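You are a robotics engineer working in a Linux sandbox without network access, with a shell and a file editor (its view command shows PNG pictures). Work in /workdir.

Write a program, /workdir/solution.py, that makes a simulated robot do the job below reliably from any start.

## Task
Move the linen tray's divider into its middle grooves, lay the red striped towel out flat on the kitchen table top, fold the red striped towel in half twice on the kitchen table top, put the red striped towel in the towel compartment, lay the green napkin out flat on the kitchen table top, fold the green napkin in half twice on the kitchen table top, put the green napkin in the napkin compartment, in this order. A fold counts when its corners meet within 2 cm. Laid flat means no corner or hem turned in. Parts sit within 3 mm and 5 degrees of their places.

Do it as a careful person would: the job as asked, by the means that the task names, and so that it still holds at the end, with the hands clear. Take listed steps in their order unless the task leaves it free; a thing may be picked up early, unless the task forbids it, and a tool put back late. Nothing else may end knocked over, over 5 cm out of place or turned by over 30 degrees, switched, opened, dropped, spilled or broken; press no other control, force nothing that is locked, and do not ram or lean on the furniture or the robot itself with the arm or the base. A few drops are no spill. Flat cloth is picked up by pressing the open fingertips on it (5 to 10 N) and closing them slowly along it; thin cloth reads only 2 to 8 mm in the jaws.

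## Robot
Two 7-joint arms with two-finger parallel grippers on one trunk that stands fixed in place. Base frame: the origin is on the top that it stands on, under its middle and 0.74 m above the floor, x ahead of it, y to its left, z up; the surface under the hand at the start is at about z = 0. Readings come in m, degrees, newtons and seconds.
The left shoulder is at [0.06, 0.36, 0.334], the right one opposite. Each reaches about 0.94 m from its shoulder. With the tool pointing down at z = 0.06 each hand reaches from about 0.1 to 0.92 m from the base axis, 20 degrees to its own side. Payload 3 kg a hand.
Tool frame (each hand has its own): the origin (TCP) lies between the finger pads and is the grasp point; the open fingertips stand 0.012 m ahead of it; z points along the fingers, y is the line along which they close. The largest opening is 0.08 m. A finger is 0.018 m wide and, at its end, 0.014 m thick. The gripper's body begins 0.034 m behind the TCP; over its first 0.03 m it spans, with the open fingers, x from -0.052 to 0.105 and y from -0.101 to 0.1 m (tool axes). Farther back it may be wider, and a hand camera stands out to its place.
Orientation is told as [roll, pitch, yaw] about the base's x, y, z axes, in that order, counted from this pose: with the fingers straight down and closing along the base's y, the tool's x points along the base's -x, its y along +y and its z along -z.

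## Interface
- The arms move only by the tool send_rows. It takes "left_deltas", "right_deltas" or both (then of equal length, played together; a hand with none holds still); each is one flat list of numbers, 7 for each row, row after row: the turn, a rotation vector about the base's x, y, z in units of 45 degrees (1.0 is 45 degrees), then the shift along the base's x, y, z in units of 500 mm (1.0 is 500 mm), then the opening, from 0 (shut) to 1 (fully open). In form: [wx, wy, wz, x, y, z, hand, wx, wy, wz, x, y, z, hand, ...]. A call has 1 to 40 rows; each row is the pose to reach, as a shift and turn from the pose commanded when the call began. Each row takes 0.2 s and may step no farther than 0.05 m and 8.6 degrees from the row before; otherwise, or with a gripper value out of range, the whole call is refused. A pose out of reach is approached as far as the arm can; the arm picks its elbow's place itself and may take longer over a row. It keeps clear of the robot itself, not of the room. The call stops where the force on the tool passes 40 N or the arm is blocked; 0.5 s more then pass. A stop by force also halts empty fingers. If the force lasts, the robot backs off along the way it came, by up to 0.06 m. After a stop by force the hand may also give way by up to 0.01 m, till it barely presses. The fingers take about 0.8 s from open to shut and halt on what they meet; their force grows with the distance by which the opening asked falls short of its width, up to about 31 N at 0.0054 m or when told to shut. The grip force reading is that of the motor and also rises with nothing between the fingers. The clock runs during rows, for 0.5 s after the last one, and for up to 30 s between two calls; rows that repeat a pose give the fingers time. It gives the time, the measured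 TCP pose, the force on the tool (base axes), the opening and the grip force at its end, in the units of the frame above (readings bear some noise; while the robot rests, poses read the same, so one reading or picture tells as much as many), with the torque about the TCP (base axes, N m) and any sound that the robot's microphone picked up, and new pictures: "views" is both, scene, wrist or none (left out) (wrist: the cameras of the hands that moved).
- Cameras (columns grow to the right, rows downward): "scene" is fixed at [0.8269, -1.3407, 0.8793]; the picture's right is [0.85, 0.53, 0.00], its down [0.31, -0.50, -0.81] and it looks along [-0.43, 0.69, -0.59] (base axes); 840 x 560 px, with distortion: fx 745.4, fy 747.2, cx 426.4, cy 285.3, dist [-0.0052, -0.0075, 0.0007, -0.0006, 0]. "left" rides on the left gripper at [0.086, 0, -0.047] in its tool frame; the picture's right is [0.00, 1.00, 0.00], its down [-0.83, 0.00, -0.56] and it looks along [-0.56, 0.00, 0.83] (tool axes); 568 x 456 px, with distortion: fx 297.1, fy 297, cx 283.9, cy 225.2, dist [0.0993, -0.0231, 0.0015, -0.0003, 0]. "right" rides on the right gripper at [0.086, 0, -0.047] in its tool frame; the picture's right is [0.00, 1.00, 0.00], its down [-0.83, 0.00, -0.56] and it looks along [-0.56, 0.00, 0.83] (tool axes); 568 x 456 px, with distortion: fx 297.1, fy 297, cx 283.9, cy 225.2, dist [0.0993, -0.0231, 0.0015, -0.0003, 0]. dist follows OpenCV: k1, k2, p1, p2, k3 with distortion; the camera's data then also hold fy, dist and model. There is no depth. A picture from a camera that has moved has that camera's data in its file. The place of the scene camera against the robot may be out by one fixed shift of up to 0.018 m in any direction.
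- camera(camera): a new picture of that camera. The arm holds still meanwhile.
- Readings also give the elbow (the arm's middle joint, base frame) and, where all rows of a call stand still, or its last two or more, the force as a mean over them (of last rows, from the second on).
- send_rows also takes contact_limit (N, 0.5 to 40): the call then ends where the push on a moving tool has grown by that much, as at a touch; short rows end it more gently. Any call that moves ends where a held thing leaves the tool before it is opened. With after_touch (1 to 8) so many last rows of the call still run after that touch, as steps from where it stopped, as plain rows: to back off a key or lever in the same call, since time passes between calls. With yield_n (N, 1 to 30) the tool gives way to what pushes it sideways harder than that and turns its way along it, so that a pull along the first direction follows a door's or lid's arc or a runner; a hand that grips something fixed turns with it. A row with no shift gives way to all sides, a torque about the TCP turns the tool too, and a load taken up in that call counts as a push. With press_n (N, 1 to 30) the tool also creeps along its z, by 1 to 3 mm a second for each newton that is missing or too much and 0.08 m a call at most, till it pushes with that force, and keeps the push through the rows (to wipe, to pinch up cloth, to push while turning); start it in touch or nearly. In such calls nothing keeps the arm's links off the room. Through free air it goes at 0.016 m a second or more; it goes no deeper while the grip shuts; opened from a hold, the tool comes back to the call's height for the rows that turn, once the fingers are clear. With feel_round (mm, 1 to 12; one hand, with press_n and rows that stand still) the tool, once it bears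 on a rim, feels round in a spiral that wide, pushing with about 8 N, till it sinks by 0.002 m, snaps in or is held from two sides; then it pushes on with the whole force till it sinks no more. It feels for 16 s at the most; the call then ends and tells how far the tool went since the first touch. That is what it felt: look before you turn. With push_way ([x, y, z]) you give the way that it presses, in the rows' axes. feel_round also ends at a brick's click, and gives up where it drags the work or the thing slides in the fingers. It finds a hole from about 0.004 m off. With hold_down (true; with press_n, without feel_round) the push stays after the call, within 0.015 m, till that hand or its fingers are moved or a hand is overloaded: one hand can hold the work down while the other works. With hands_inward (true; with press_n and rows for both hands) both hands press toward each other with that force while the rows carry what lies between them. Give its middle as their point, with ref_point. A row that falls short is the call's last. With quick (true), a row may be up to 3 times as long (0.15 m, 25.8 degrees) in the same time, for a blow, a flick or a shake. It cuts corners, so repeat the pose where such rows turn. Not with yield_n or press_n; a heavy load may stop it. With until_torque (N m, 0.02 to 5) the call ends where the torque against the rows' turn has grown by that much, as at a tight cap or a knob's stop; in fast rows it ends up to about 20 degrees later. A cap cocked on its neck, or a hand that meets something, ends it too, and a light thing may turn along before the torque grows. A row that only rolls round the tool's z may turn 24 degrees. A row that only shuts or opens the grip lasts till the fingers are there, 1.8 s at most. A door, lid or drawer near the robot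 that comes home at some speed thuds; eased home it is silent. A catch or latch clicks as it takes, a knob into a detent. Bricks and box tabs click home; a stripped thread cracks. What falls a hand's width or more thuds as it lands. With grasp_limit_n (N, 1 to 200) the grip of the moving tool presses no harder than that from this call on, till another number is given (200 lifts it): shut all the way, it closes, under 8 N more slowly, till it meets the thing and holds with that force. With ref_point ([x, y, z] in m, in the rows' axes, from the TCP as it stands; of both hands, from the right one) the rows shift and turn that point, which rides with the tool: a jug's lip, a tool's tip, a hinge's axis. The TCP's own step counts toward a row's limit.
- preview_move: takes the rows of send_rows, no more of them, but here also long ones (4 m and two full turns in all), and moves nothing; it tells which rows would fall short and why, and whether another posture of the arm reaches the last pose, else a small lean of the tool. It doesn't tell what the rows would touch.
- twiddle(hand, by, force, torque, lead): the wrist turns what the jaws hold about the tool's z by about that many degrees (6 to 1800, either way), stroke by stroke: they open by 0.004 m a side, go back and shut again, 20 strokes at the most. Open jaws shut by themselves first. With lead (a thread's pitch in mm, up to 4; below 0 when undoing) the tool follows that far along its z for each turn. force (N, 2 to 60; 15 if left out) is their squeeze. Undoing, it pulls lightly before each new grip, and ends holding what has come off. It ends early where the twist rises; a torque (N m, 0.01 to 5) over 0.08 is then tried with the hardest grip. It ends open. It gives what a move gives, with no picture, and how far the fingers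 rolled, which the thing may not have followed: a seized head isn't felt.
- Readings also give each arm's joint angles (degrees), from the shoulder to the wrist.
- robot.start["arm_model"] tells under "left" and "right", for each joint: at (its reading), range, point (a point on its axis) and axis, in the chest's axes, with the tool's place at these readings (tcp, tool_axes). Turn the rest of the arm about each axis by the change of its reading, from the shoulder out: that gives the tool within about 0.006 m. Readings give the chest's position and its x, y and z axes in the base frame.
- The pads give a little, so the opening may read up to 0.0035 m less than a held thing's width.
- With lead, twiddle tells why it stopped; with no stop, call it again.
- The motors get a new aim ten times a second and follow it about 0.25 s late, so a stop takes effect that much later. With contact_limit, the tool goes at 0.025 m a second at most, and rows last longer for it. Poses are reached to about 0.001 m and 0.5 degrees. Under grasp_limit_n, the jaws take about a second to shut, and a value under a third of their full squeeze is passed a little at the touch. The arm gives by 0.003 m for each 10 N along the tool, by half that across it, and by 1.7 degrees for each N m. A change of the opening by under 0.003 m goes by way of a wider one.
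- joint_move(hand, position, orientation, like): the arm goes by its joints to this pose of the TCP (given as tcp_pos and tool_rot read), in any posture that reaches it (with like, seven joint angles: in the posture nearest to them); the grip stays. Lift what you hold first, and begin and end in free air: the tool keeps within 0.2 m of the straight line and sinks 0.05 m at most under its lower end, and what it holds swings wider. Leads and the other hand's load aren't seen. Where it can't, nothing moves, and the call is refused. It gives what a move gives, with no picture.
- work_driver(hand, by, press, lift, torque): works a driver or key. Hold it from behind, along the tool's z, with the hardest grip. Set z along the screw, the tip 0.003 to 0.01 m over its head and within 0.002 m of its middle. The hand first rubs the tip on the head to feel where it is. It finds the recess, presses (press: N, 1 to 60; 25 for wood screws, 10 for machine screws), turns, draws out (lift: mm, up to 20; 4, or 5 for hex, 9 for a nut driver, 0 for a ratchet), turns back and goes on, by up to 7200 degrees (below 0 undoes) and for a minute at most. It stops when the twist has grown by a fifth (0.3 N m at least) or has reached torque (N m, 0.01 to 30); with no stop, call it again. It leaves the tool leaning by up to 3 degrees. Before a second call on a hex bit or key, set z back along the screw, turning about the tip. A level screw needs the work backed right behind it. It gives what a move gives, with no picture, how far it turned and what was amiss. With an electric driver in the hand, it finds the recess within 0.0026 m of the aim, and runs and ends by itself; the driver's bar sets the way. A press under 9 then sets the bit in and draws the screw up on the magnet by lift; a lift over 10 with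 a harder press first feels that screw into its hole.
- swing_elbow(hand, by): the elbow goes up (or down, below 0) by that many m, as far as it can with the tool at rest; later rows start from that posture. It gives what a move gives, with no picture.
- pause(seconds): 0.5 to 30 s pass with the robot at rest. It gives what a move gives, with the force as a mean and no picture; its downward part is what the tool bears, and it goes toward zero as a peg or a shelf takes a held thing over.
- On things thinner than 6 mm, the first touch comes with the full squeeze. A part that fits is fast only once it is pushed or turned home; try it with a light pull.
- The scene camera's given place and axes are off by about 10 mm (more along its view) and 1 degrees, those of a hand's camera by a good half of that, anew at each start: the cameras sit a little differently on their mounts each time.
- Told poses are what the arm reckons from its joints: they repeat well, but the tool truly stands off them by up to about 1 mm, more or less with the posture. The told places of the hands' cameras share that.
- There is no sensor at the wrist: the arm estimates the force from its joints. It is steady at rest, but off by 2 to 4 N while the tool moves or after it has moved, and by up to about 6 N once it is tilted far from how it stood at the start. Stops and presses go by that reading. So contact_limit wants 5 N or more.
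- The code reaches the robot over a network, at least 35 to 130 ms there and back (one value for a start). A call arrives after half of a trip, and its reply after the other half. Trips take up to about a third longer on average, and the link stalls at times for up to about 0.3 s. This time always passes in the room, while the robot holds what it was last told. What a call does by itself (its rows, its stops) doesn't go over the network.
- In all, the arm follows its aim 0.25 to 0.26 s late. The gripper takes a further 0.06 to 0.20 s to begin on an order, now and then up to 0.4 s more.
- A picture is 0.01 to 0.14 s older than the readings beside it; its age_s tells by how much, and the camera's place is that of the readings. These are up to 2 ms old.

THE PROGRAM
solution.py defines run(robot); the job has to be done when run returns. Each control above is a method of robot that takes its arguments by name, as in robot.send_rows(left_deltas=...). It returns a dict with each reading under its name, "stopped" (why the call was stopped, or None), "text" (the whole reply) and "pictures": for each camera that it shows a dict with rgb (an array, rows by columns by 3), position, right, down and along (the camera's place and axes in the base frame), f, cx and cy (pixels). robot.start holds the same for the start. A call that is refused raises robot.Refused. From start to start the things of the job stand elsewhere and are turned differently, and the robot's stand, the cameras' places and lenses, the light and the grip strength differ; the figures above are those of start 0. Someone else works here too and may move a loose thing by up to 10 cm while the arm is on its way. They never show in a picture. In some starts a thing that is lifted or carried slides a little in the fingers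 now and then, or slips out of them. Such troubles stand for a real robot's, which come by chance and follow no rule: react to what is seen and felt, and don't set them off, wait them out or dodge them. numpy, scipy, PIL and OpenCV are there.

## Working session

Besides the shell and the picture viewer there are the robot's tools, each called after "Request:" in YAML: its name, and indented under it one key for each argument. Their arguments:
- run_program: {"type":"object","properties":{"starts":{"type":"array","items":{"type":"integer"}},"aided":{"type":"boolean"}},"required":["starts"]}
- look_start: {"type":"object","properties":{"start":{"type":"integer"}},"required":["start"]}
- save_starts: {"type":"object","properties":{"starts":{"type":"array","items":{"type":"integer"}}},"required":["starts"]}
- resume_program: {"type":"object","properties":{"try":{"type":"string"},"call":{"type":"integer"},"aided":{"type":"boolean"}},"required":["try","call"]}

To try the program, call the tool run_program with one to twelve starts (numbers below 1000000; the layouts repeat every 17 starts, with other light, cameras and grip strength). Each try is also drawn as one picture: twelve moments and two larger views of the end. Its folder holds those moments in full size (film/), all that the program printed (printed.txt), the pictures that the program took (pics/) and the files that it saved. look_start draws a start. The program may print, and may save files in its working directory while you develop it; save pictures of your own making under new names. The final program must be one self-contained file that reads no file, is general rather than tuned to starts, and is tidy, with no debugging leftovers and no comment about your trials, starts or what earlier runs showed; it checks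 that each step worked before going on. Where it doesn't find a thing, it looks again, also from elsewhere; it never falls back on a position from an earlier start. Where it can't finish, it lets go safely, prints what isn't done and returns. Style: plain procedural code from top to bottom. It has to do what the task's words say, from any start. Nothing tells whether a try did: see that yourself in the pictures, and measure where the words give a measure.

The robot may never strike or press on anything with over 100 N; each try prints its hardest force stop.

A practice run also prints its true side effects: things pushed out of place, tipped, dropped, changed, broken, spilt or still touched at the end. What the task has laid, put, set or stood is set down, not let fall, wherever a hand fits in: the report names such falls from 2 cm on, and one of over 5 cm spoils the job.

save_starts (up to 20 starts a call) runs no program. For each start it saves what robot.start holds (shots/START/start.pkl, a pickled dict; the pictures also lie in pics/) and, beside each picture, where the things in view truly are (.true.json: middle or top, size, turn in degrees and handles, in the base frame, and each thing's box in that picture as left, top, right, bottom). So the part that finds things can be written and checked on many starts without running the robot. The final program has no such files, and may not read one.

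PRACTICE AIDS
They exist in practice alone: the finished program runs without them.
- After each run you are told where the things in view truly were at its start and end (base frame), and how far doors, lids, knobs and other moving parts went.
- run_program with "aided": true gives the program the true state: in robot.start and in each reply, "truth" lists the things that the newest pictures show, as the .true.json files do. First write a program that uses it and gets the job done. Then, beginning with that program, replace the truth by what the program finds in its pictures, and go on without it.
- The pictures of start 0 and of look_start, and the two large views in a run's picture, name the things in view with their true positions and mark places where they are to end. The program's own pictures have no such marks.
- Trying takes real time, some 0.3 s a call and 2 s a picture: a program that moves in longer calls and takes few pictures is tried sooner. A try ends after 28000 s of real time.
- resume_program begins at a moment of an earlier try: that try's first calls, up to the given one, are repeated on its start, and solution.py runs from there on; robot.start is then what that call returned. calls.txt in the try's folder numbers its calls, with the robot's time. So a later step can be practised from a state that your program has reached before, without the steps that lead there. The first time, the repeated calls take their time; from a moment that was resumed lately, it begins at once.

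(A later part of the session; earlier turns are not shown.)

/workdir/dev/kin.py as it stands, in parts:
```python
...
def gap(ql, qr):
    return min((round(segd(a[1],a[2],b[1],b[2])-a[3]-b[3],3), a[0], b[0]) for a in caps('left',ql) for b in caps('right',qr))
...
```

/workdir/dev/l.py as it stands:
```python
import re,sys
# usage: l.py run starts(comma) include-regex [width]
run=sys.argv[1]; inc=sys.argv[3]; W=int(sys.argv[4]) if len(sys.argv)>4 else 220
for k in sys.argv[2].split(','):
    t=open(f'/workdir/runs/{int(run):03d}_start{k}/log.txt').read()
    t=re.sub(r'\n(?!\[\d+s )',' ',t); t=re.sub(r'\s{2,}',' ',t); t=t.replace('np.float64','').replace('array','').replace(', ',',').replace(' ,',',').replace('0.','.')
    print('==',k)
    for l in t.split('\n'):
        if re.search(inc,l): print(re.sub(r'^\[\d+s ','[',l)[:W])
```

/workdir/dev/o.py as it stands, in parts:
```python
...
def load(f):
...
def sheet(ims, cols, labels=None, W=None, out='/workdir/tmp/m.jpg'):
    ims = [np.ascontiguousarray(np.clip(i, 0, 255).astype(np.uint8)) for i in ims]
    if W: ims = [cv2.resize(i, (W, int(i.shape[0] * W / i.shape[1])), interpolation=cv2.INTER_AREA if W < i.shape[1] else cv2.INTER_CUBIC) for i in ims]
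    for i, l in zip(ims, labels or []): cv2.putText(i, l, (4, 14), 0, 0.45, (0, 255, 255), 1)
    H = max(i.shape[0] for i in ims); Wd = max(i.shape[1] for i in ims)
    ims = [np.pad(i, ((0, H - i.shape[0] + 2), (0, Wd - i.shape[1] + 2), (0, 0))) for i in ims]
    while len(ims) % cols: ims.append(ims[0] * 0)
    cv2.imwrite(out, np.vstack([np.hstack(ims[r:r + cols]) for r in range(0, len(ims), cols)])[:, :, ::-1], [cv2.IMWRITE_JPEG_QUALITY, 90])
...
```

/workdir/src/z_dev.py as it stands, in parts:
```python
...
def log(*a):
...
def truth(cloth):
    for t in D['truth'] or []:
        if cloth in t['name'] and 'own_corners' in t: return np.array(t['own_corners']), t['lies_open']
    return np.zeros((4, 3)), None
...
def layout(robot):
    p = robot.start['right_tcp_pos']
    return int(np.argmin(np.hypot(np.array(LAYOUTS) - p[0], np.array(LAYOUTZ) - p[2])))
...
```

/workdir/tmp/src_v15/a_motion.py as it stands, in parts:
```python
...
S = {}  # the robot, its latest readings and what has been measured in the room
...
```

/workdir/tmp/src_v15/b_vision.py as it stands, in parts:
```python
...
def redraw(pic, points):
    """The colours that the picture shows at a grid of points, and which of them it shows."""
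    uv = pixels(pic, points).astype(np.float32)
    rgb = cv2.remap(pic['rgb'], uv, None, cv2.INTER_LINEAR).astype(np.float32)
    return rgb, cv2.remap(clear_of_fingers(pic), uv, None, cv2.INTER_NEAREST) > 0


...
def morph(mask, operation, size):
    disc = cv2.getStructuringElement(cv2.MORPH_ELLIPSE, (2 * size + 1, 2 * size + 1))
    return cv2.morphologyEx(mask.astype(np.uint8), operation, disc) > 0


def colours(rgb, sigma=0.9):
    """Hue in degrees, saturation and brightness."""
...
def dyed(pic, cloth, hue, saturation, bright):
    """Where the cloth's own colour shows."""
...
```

```bash
cd /workdir/dev; cat > q1.py <<'E'
import kin,pickle,glob,sys,numpy as np
print([x for x in dir(kin) if not x.startswith('_')])
for k in sys.argv[1].split(','):
    for f in sorted(glob.glob(f'/workdir/runs/028_start{k}/s*.pkl')):
        if any(t in f for t in ('carry','tail','put')):
            n=pickle.load(open(f,'rb'))['now']
            print(k,f.split('/')[-1][:-4],*[f"{h[0]} e{np.round(np.array(n[h+'_elbow'])*1000).astype(int).tolist()} q{np.round(n[h+'_joint angles'][:3]).astype(int).tolist()}" for h in ('left','right')]) if 'tail' not in f or int(f.split('/')[-1][1:4])%4==0 else 0
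E
python q1.py 19,22,31,33
```

```text
['M', 'R0', 'Rot', 'back', 'caps', 'fk', 'gap', 'ik', 'lean', 'least_squares', 'np', 'pickle', 'rodr', 'rot', 'segd', 'test']
19 s049_left_carry l e[76, 351, 660] q[52, -12, -5] r e[-16, -352, 652] q[15, -26, 19]
19 s052_right_tail l e[218, 325, 618] q[-13, 19, 58] r e[49, -310, 657] q[21, -10, 38]
19 s064_right_tail l e[223, 332, 616] q[-16, 21, 61] r e[58, -315, 658] q[29, -9, 29]
19 s068_right_tail l e[177, 281, 628] q[19, 12, 27] r e[70, -323, 658] q[41, -8, 15]
19 s072_right_tail l e[268, 384, 584] q[-29, 33, 72] r e[79, -329, 659] q[52, -8, 3]
19 s076_right_tail l e[135, 253, 633] q[33, 10, 36] r e[112, -353, 656] q[90, -10, -39]
19 s077_left_put l e[208, 205, 581] q[31, 29, 44] r e[79, -244, 639] q[106, 8, -37]
22 s058_left_carry l e[46, 325, 658] q[19, -13, 28] r e[-5, -370, 654] q[23, -26, 12]
22 s060_right_tail l e[125, 254, 636] q[50, 8, 14] r e[57, -317, 658] q[31, -10, 28]
22 s064_right_tail l e[189, 296, 627] q[4, 14, 41] r e[70, -326, 659] q[46, -9, 12]
31 s049_left_carry l e[51, 324, 658] q[20, -12, 27] r e[20, -413, 654] q[42, -26, -9]
31 s052_right_tail l e[129, 253, 635] q[40, 9, 27] r e[85, -333, 659] q[60, -8, -6]
31 s064_right_tail l e[130, 253, 635] q[37, 9, 31] r e[111, -353, 657] q[89, -10, -38]
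31 s068_right_tail l e[198, 301, 624] q[0, 15, 46] r e[136, -373, 651] q[105, -14, -58]
31 s072_right_tail l e[214, 319, 619] q[-10, 18, 55] r e[125, -365, 654] q[100, -12, -51]
33 s049_left_carry l e[37, 313, 656] q[10, -14, 37] r e[14, -407, 654] q[39, -26, -5]
33 s052_right_tail l e[125, 254, 636] q[48, 8, 16] r e[77, -329, 659] q[51, -8, 5]
33 s064_right_tail l e[200, 304, 624] q[-2, 16, 47] r e[103, -347, 658] q[81, -10, -29]
33 s068_right_tail l e[171, 272, 628] q[28, 12, 18] r e[141, -381, 650] q[107, -15, -60]
33 s072_right_tail l e[215, 324, 619] q[-13, 19, 58] r e[-79, -234, 601] q[164, 34, -96]
```

```bash
cd /workdir/dev; cat > q2.py <<'E'
from o import *
import re
ims=[];labs=[]
for k in sys.argv[1].split(','):
    names=re.findall(r'TRIAL (\w+)',open(f'/workdir/runs/028_start{k}/log.txt').read()); names.insert(6,'step')
    fs=sorted(glob.glob(f'/workdir/runs/028_start{k}/s*tail.pkl'))
    for want in sys.argv[2].split(','):
        d=load(fs[names.index(want)]); im=d['pic']['rgb'].astype(float); im=255*(im/np.percentile(im,97)).clip(0,1)**0.9
        ims.append(im[:400]); labs.append(k+' '+want)
sheet(ims,len(sys.argv[2].split(',')),labs,400)
E
python q2.py 19,22,28 now,yaw12,yaw24,high
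```

```text
(no output)
```

View /workdir/tmp/m.jpg

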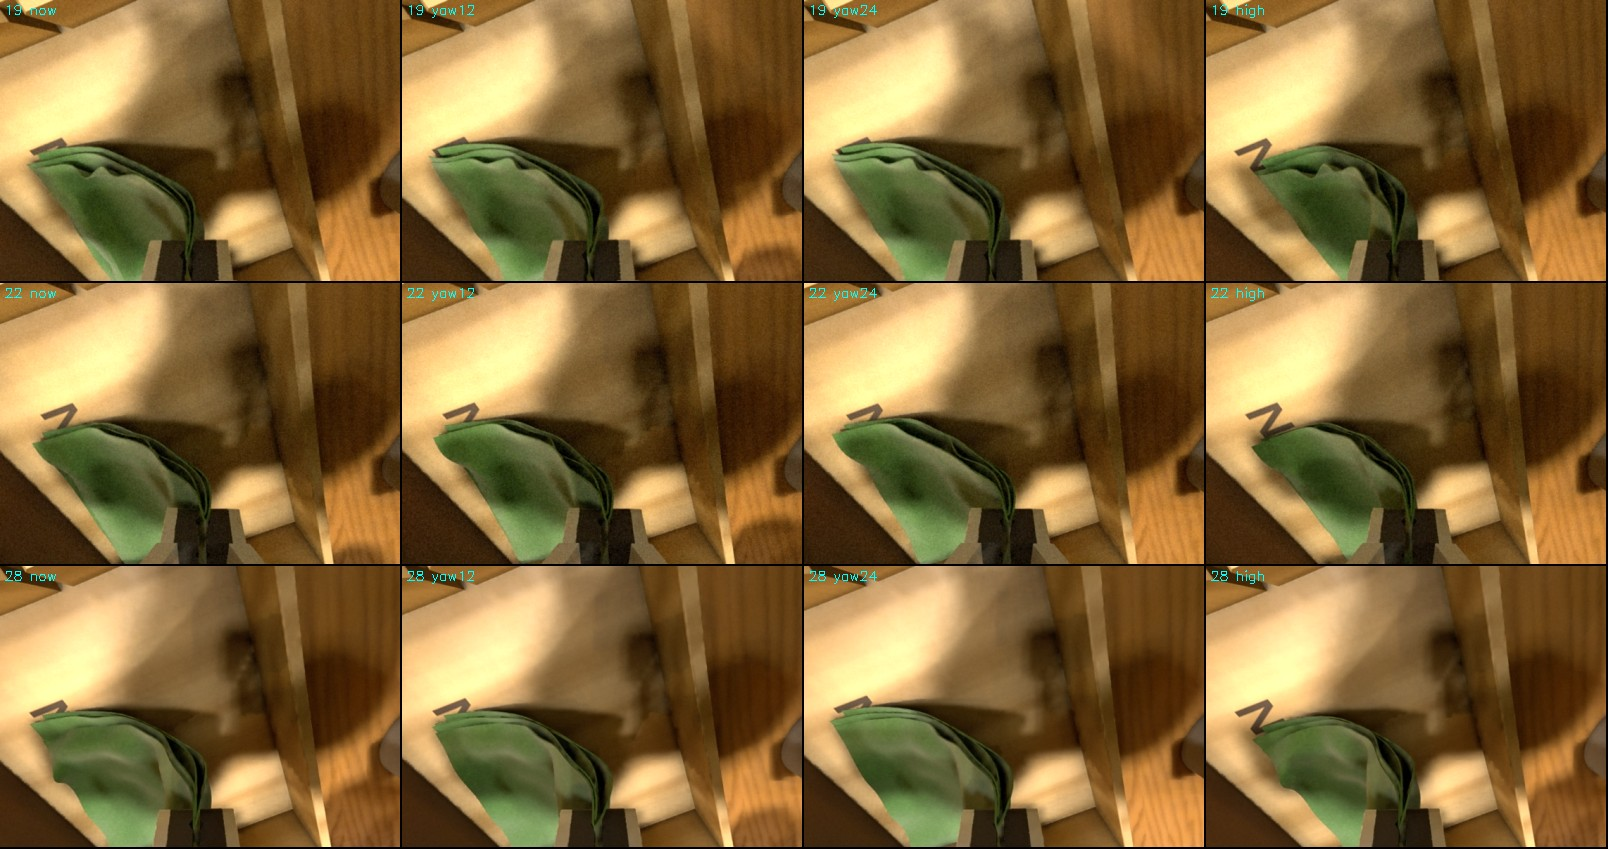

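```bash
cd /workdir/dev; cat > c4.py <<'E'
import re,sys,glob,ast,numpy as np
for f in sorted(glob.glob('/workdir/runs/028_start*/log.txt')):
    t=open(f).read(); t=re.sub(r'\n(?!\[\d+s )',' ',t); L=t.split('\n'); order=None; n=0
    r=lambda v:str(np.round(v).astype(int).tolist()).replace(' ','')
    for l in L:
        m=re.match(r'\[\d+s (\d+)\.\d c\d+\] RECT (\[\[.*?\]\]) (\[.*?\]) (\S+) (\S+) (\S+) (\S+) (.*)',l)
        if m:
            q=np.array(ast.literal_eval(m[2]))*1000; c=np.array(ast.literal_eval(m[8])[0])*1000; last=(q,c)
            if order is not None: print('     after',r(c[order]),'miss',r(np.array(ast.literal_eval(m[3]))*1000),'quad',r(q)); order=None
        elif 'FOLD hung' in l and last[0][:,1].max()-last[0][:,1].min()>280:
            q,c=last; order=[np.argmin(np.linalg.norm(c[:,:2]-p,axis=1)) for p in q]
            h=np.array(ast.literal_eval(re.search(r'\[\[.*\]\]',l)[0]))*1000; P=[np.array(ast.literal_eval(x))*1000 for x in re.findall(r'[LR] (\[.*?\])',l)]
            print(f.split('/')[-2][9:],'hung R',r(h[order][[0,3]]-P[1]),'L',r(h[order][[1,2]]-P[0]),re.findall(r' w(\S+)',l))
E
python c4.py; cat z5.py; python z5.py 28:18:left:0 28:25:left:0 28:32:left:0 28:33:left:0 28:21:left:0 28:22:left:0 28:18:right:0 28:22:right:0
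```

```text
18 hung R [[11,-10,-160],[3,11,-157]] L [[25,-3,-138],[32,8,-164]] ['0.0017', '0.002']
     after [[312,170,3],[614,193,-2],[622,168,-10],[301,177,8]] miss [5,9,6,2] quad [[301,169],[625,167],[623,324],[303,329]]
19 hung R [[-15,-7,-158],[-13,6,-159]] L [[13,-3,-164],[22,5,-160]] ['0.0022', '0.002']
     after [[286,173,1],[607,170,1],[613,176,-1],[287,176,1]] miss [6,6,2,1] quad [[284,168],[612,168],[610,329],[284,329]]
20 hung R [[-16,-4,-165],[-20,7,-169]] L [[16,1,-174],[12,10,-169]] ['0.0019', '0.0019']
     after [[287,173,2],[610,169,3],[607,172,3],[284,170,1]] miss [3,2,2,0] quad [[286,169],[610,167],[611,331],[284,328]]
21 hung R [[-12,-6,-159],[-13,13,-159]] L [[18,-5,-159],[16,1,-156]] ['0.0021', '0.0021']
     after [[285,171,4],[605,171,7],[608,181,1],[283,173,5]] miss [3,4,1,2] quad [[282,171],[606,171],[606,331],[279,331]]
22 hung R [[-14,7,-158],[-14,17,-161]] L [[17,-6,-159],[15,-4,-161]] ['0.0021', '0.0021']
     after [[286,173,5],[608,172,5],[610,175,5],[286,173,4]] miss [2,4,0,2] quad [[284,173],[609,170],[607,333],[283,330]]
25 hung R [[-14,-20,-157],[-10,1,-160]] L [[15,-2,-163],[13,0,-157]] ['0.0022', '0.0022']
     after [[290,168,11],[611,176,2],[614,194,0],[291,171,8]] miss [3,5,4,3] quad [[285,163],[614,175],[604,335],[282,322]]
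28 hung R [[-17,-6,-158],[-16,8,-161]] L [[15,-1,-161],[14,12,-164]] ['0.0018', '0.0021']
     after [[288,174,10],[607,172,2],[608,172,1],[282,173,1]] miss [2,3,2,2] quad [[283,172],[607,171],[610,330],[284,329]]
31 hung R [[-15,-16,-164],[-18,9,-162]] L [[14,5,-159],[17,4,-162]] ['0.0021', '0.0021']
     after [[283,169,3],[606,172,4],[610,174,1],[284,171,2]] miss [3,7,1,0] quad [[284,166],[610,167],[608,328],[286,327]]
32 hung R [[-12,-12,-165],[-11,-9,-163]] L [[3,7,-158],[15,-1,-164]] ['0.0019', '0.0019']
     after [[286,171,10],[594,175,2],[608,172,2],[285,174,9]] miss [2,5,0,0] quad [[282,170],[609,170],[609,331],[282,332]]
33 hung R [[-17,-15,-164],[-5,16,-162]] L [[7,-8,-164],[15,6,-166]] ['0.0019', '0.0019']
     after [[284,169,1],[602,173,14],[610,172,1],[285,171,1]] miss [2,4,1,1] quad [[286,167],[608,168],[609,329],[284,329]]
import sys,glob
from o import *
ims=[];labs=[]
for a in sys.argv[1:]:
    run,k,h,n=a.split(':'); f=sorted(glob.glob(f'/workdir/runs/{int(run):03d}_start{k}/s*_{h}_hung.pkl'))[int(n)]
    d=load(f); im=d['pic']['rgb'][60:400,114:454].astype(float); g=im.sum(-1,keepdims=True)
    ims.append(np.clip(im*(200/np.percentile(im[...,1],97)),0,255)); labs.append(a)
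sheet(ims,4,labs,380)
```

View /workdir/tmp/m.jpg

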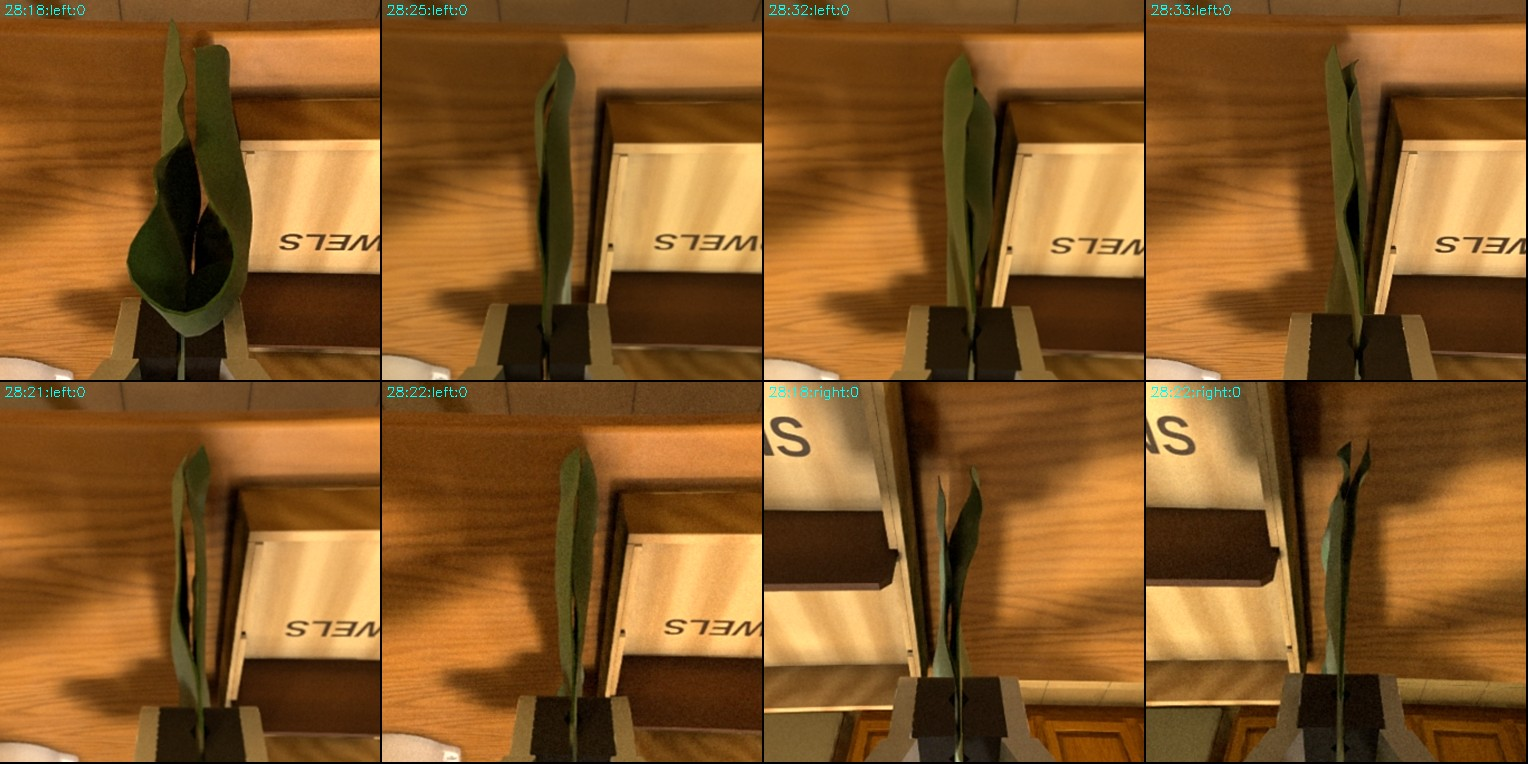

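```bash
cd /workdir/dev; python l.py 028 20,21 "!! stopped in row 23" 330 | sed -E 's/ F\[[^]]*\]//g; s/the commanded pose[^[]*//'; sed -n '/^def caps/,/^def test/p' kin.py; python - <<'E'
import kin,numpy as np,re,ast,glob
for f in ['028_start20','028_start21','027_start7','027_start10','027_start11','027_start16']:
    for l in open(f'/workdir/runs/{f}/log.txt'):
        if '!!' in l and 'other arm' in l and 'row 2' in l:
            q={h:np.array(ast.literal_eval(x),float) for h,x in re.findall(r'([LR]) \[.*? q(\[.*?\])',l)}
            if len(q)==2: print(f,kin.gap(q['L'],q['R']))
E
cat > h1.py <<'E'
from o import *
import re
def width(pic,cloth):
    origin,turn=pic['tool']; y,z=np.meshgrid(np.arange(-0.03,0.03,0.0005),np.arange(0.002,0.022,0.0005))
    rgb,_=redraw(pic,origin+np.stack([np.full_like(y,0.012),y,z],-1)@turn.T)
    m=morph(dyed(pic,cloth,*colours(rgb)),cv2.MORPH_OPEN,1)
    return np.percentile(m.sum(1),80)*0.5,rgb,m
ims=[];labs=[]
for d_ in sorted(glob.glob('/workdir/runs/02[678]_start*')):
    for f in sorted(glob.glob(d_+'/s*_right_hung.pkl')):
        d=load(f)
        if abs(S['aim']['right'][0])>30: continue
        n=int(f.split('/')[-1][1:4]); t=[x for x in d['truth'] if 'own_corners' in x and max(c[2] for c in x['own_corners'])>0.012 and x['own_corners'][0][1]>0]
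        cloth='towel' if S['now']['right_tcp_pos'][2]>0.21 else 'napkin'; out=[]
        for g in (f,f.replace(f's{n:03d}_right',f's{n+1:03d}_left')):
            w,rgb,m=width(load(g)['pic'],cloth); out.append(w)
            ims.append(np.vstack([rgb*1.4,m[...,None]*np.ones(3)*255])[::-1]); labs.append(f'{d_[-11:].replace("start","").strip("s/0")} {w:.0f}')
        print(d_[-11:],cloth,int(S['now']['clock']),out)
sheet(ims,12,labs,130)
E
python h1.py
```

```text
== 20
[409.6 c213] !! stopped in row 23 (left hand): the arm was blocked (arm near the other arm); [] R [.304,.277,.142] [-1,-7,11] w.0558 g0 q[84,35,-16,98,3,43,57] L [.563,.347,.233] [-1,-8,-161] w.0518 g0 q[5,3,-4,127,1,56,-161]
== 21
[28.9 c144] !! stopped in row 23 (left hand): the arm was blocked (arm near the other arm); [] R [.318,.293,.136] [0,-7,3] w.0498 g0 q[76,39,-8,92,-2,46,68] L [.548,.318,.228] [-1,-8,-172] w.05 g0 q[-7,2,12,130,0,55,-167]
def caps(h, q):
    p, R, P, A = fk(h, q); x,y,z = R.T
    sh, j3, el, wr = P[0], P[2], P[3], P[4]
    f = A[4]*np.sign(A[4]@(wr-el)); back = wr - f*0.384
    return [('base', sh-[0,0,0.33], sh, 0.07), ('sh', sh-A[1]*0.06, sh+A[1]*0.06, 0.065), ('upper', sh, j3, 0.06), ('el', el-A[3]*0.06, el+A[3]*0.06, 0.06),
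            ('fore', back+f*0.04, wr, 0.058), ('wr', wr-A[5]*0.05, wr+A[5]*0.05, 0.052), ('l7', p-z*0.265, p-z*0.11, 0.046),
            ('hand', p-z*0.065-y*0.072, p-z*0.065+y*0.072, 0.033), ('cam', p-z*0.06-x*0.035, p-z*0.055+x*0.09, 0.02), ('fing', p, p-z*0.04, 0.015)]
def segd(a,b,c,d):
    s = np.linspace(0,1,15)[:,None]
    return np.linalg.norm((a+s*(b-a))[:,None]-(c+s*(d-c))[None],axis=2).min()
def gap(ql, qr):
    return min((round(segd(a[1],a[2],b[1],b[2])-a[3]-b[3],3), a[0], b[0]) for a in caps('left',ql) for b in caps('right',qr))
def back(h,q): return min(min(c[1][0],c[2][0])-c[3] for c in caps(h,q))
def test(L, Rr):
028_start20 (np.float64(0.056), 'sh', 'wr')
028_start21 (np.float64(0.055), 'sh', 'wr')
027_start7 (np.float64(0.061), 'sh', 'wr')
027_start10 (np.float64(0.035), 'sh', 'wr')
027_start11 (np.float64(0.05), 'sh', 'wr')
027_start16 (np.float64(0.044), 'sh', 'wr')
/026_start0 towel 305 [np.float64(0.0), np.float64(2.5)]
026_start10 towel 206 [np.float64(20.0), np.float64(1.5)]
026_start11 napkin 280 [np.float64(1.5), np.float64(1.5)]
/026_start2 towel 391 [np.float64(0.7000000000000028), np.float64(2.0)]
/026_start4 towel 259 [np.float64(0.0), np.float64(0.0)]
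/026_start5 napkin 505 [np.float64(1.5), np.float64(4.0)]
/026_start6 towel 289 [np.float64(0.0), np.float64(3.5)]
/026_start7 napkin 452 [np.float64(3.1000000000000014), np.float64(2.5)]
/026_start8 towel 244 [np.float64(7.0), np.float64(7.0)]
/026_start8 towel 555 [np.float64(0.0), np.float64(2.6000000000000014)]
/026_start9 napkin 248 [np.float64(0.0), np.float64(10.0)]
/026_start9 napkin 533 [np.float64(1.5), np.float64(1.5)]
/027_start0 towel 373 [np.float64(2.5), np.float64(2.5)]
/027_start1 napkin 383 [np.float64(0.0), np.float64(0.0)]
027_start10 towel 250 [np.float64(0.0), np.float64(4.5)]
027_start10 napkin 646 [np.float64(0.10000000000000142), np.float64(1.5)]
027_start11 napkin 512 [np.float64(15.600000000000001), np.float64(3.1000000000000014)]
027_start12 napkin 326 [np.float64(1.5), np.float64(11.5)]
027_start12 napkin 685 [np.float64(12.0), np.float64(3.1000000000000014)]
027_start13 napkin 245 [np.float64(0.0), np.float64(2.0)]
027_start15 napkin 324 [np.float64(2.0), np.float64(0.0)]
027_start16 napkin 465 [np.float64(0.0), np.float64(5.0)]
/027_start3 napkin 286 [np.float64(2.5), np.float64(0.0)]
/027_start6 towel 415 [np.float64(0.0), np.float64(0.0)]
/027_start7 napkin 625 [np.float64(5.5), np.float64(5.100000000000001)]
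028_start18 napkin 386 [np.float64(4.0), np.float64(17.0)]
028_start19 napkin 302 [np.float64(1.6000000000000014), np.float64(2.0)]
028_start20 napkin 540 [np.float64(1.5), np.float64(2.0)]
028_start21 napkin 326 [np.float64(4.0), np.float64(2.0)]
028_start22 napkin 417 [np.float64(1.6000000000000014), np.float64(1.5)]
028_start25 napkin 361 [np.float64(0.10000000000000142), np.float64(1.5)]
028_start28 napkin 469 [np.float64(0.10000000000000142), np.float64(2.0)]
028_start31 napkin 326 [np.float64(0.0), np.float64(2.5)]
028_start32 napkin 604 [np.float64(2.0), np.float64(1.5)]
028_start33 napkin 312 [np.float64(1.5), np.float64(2.0)]
```

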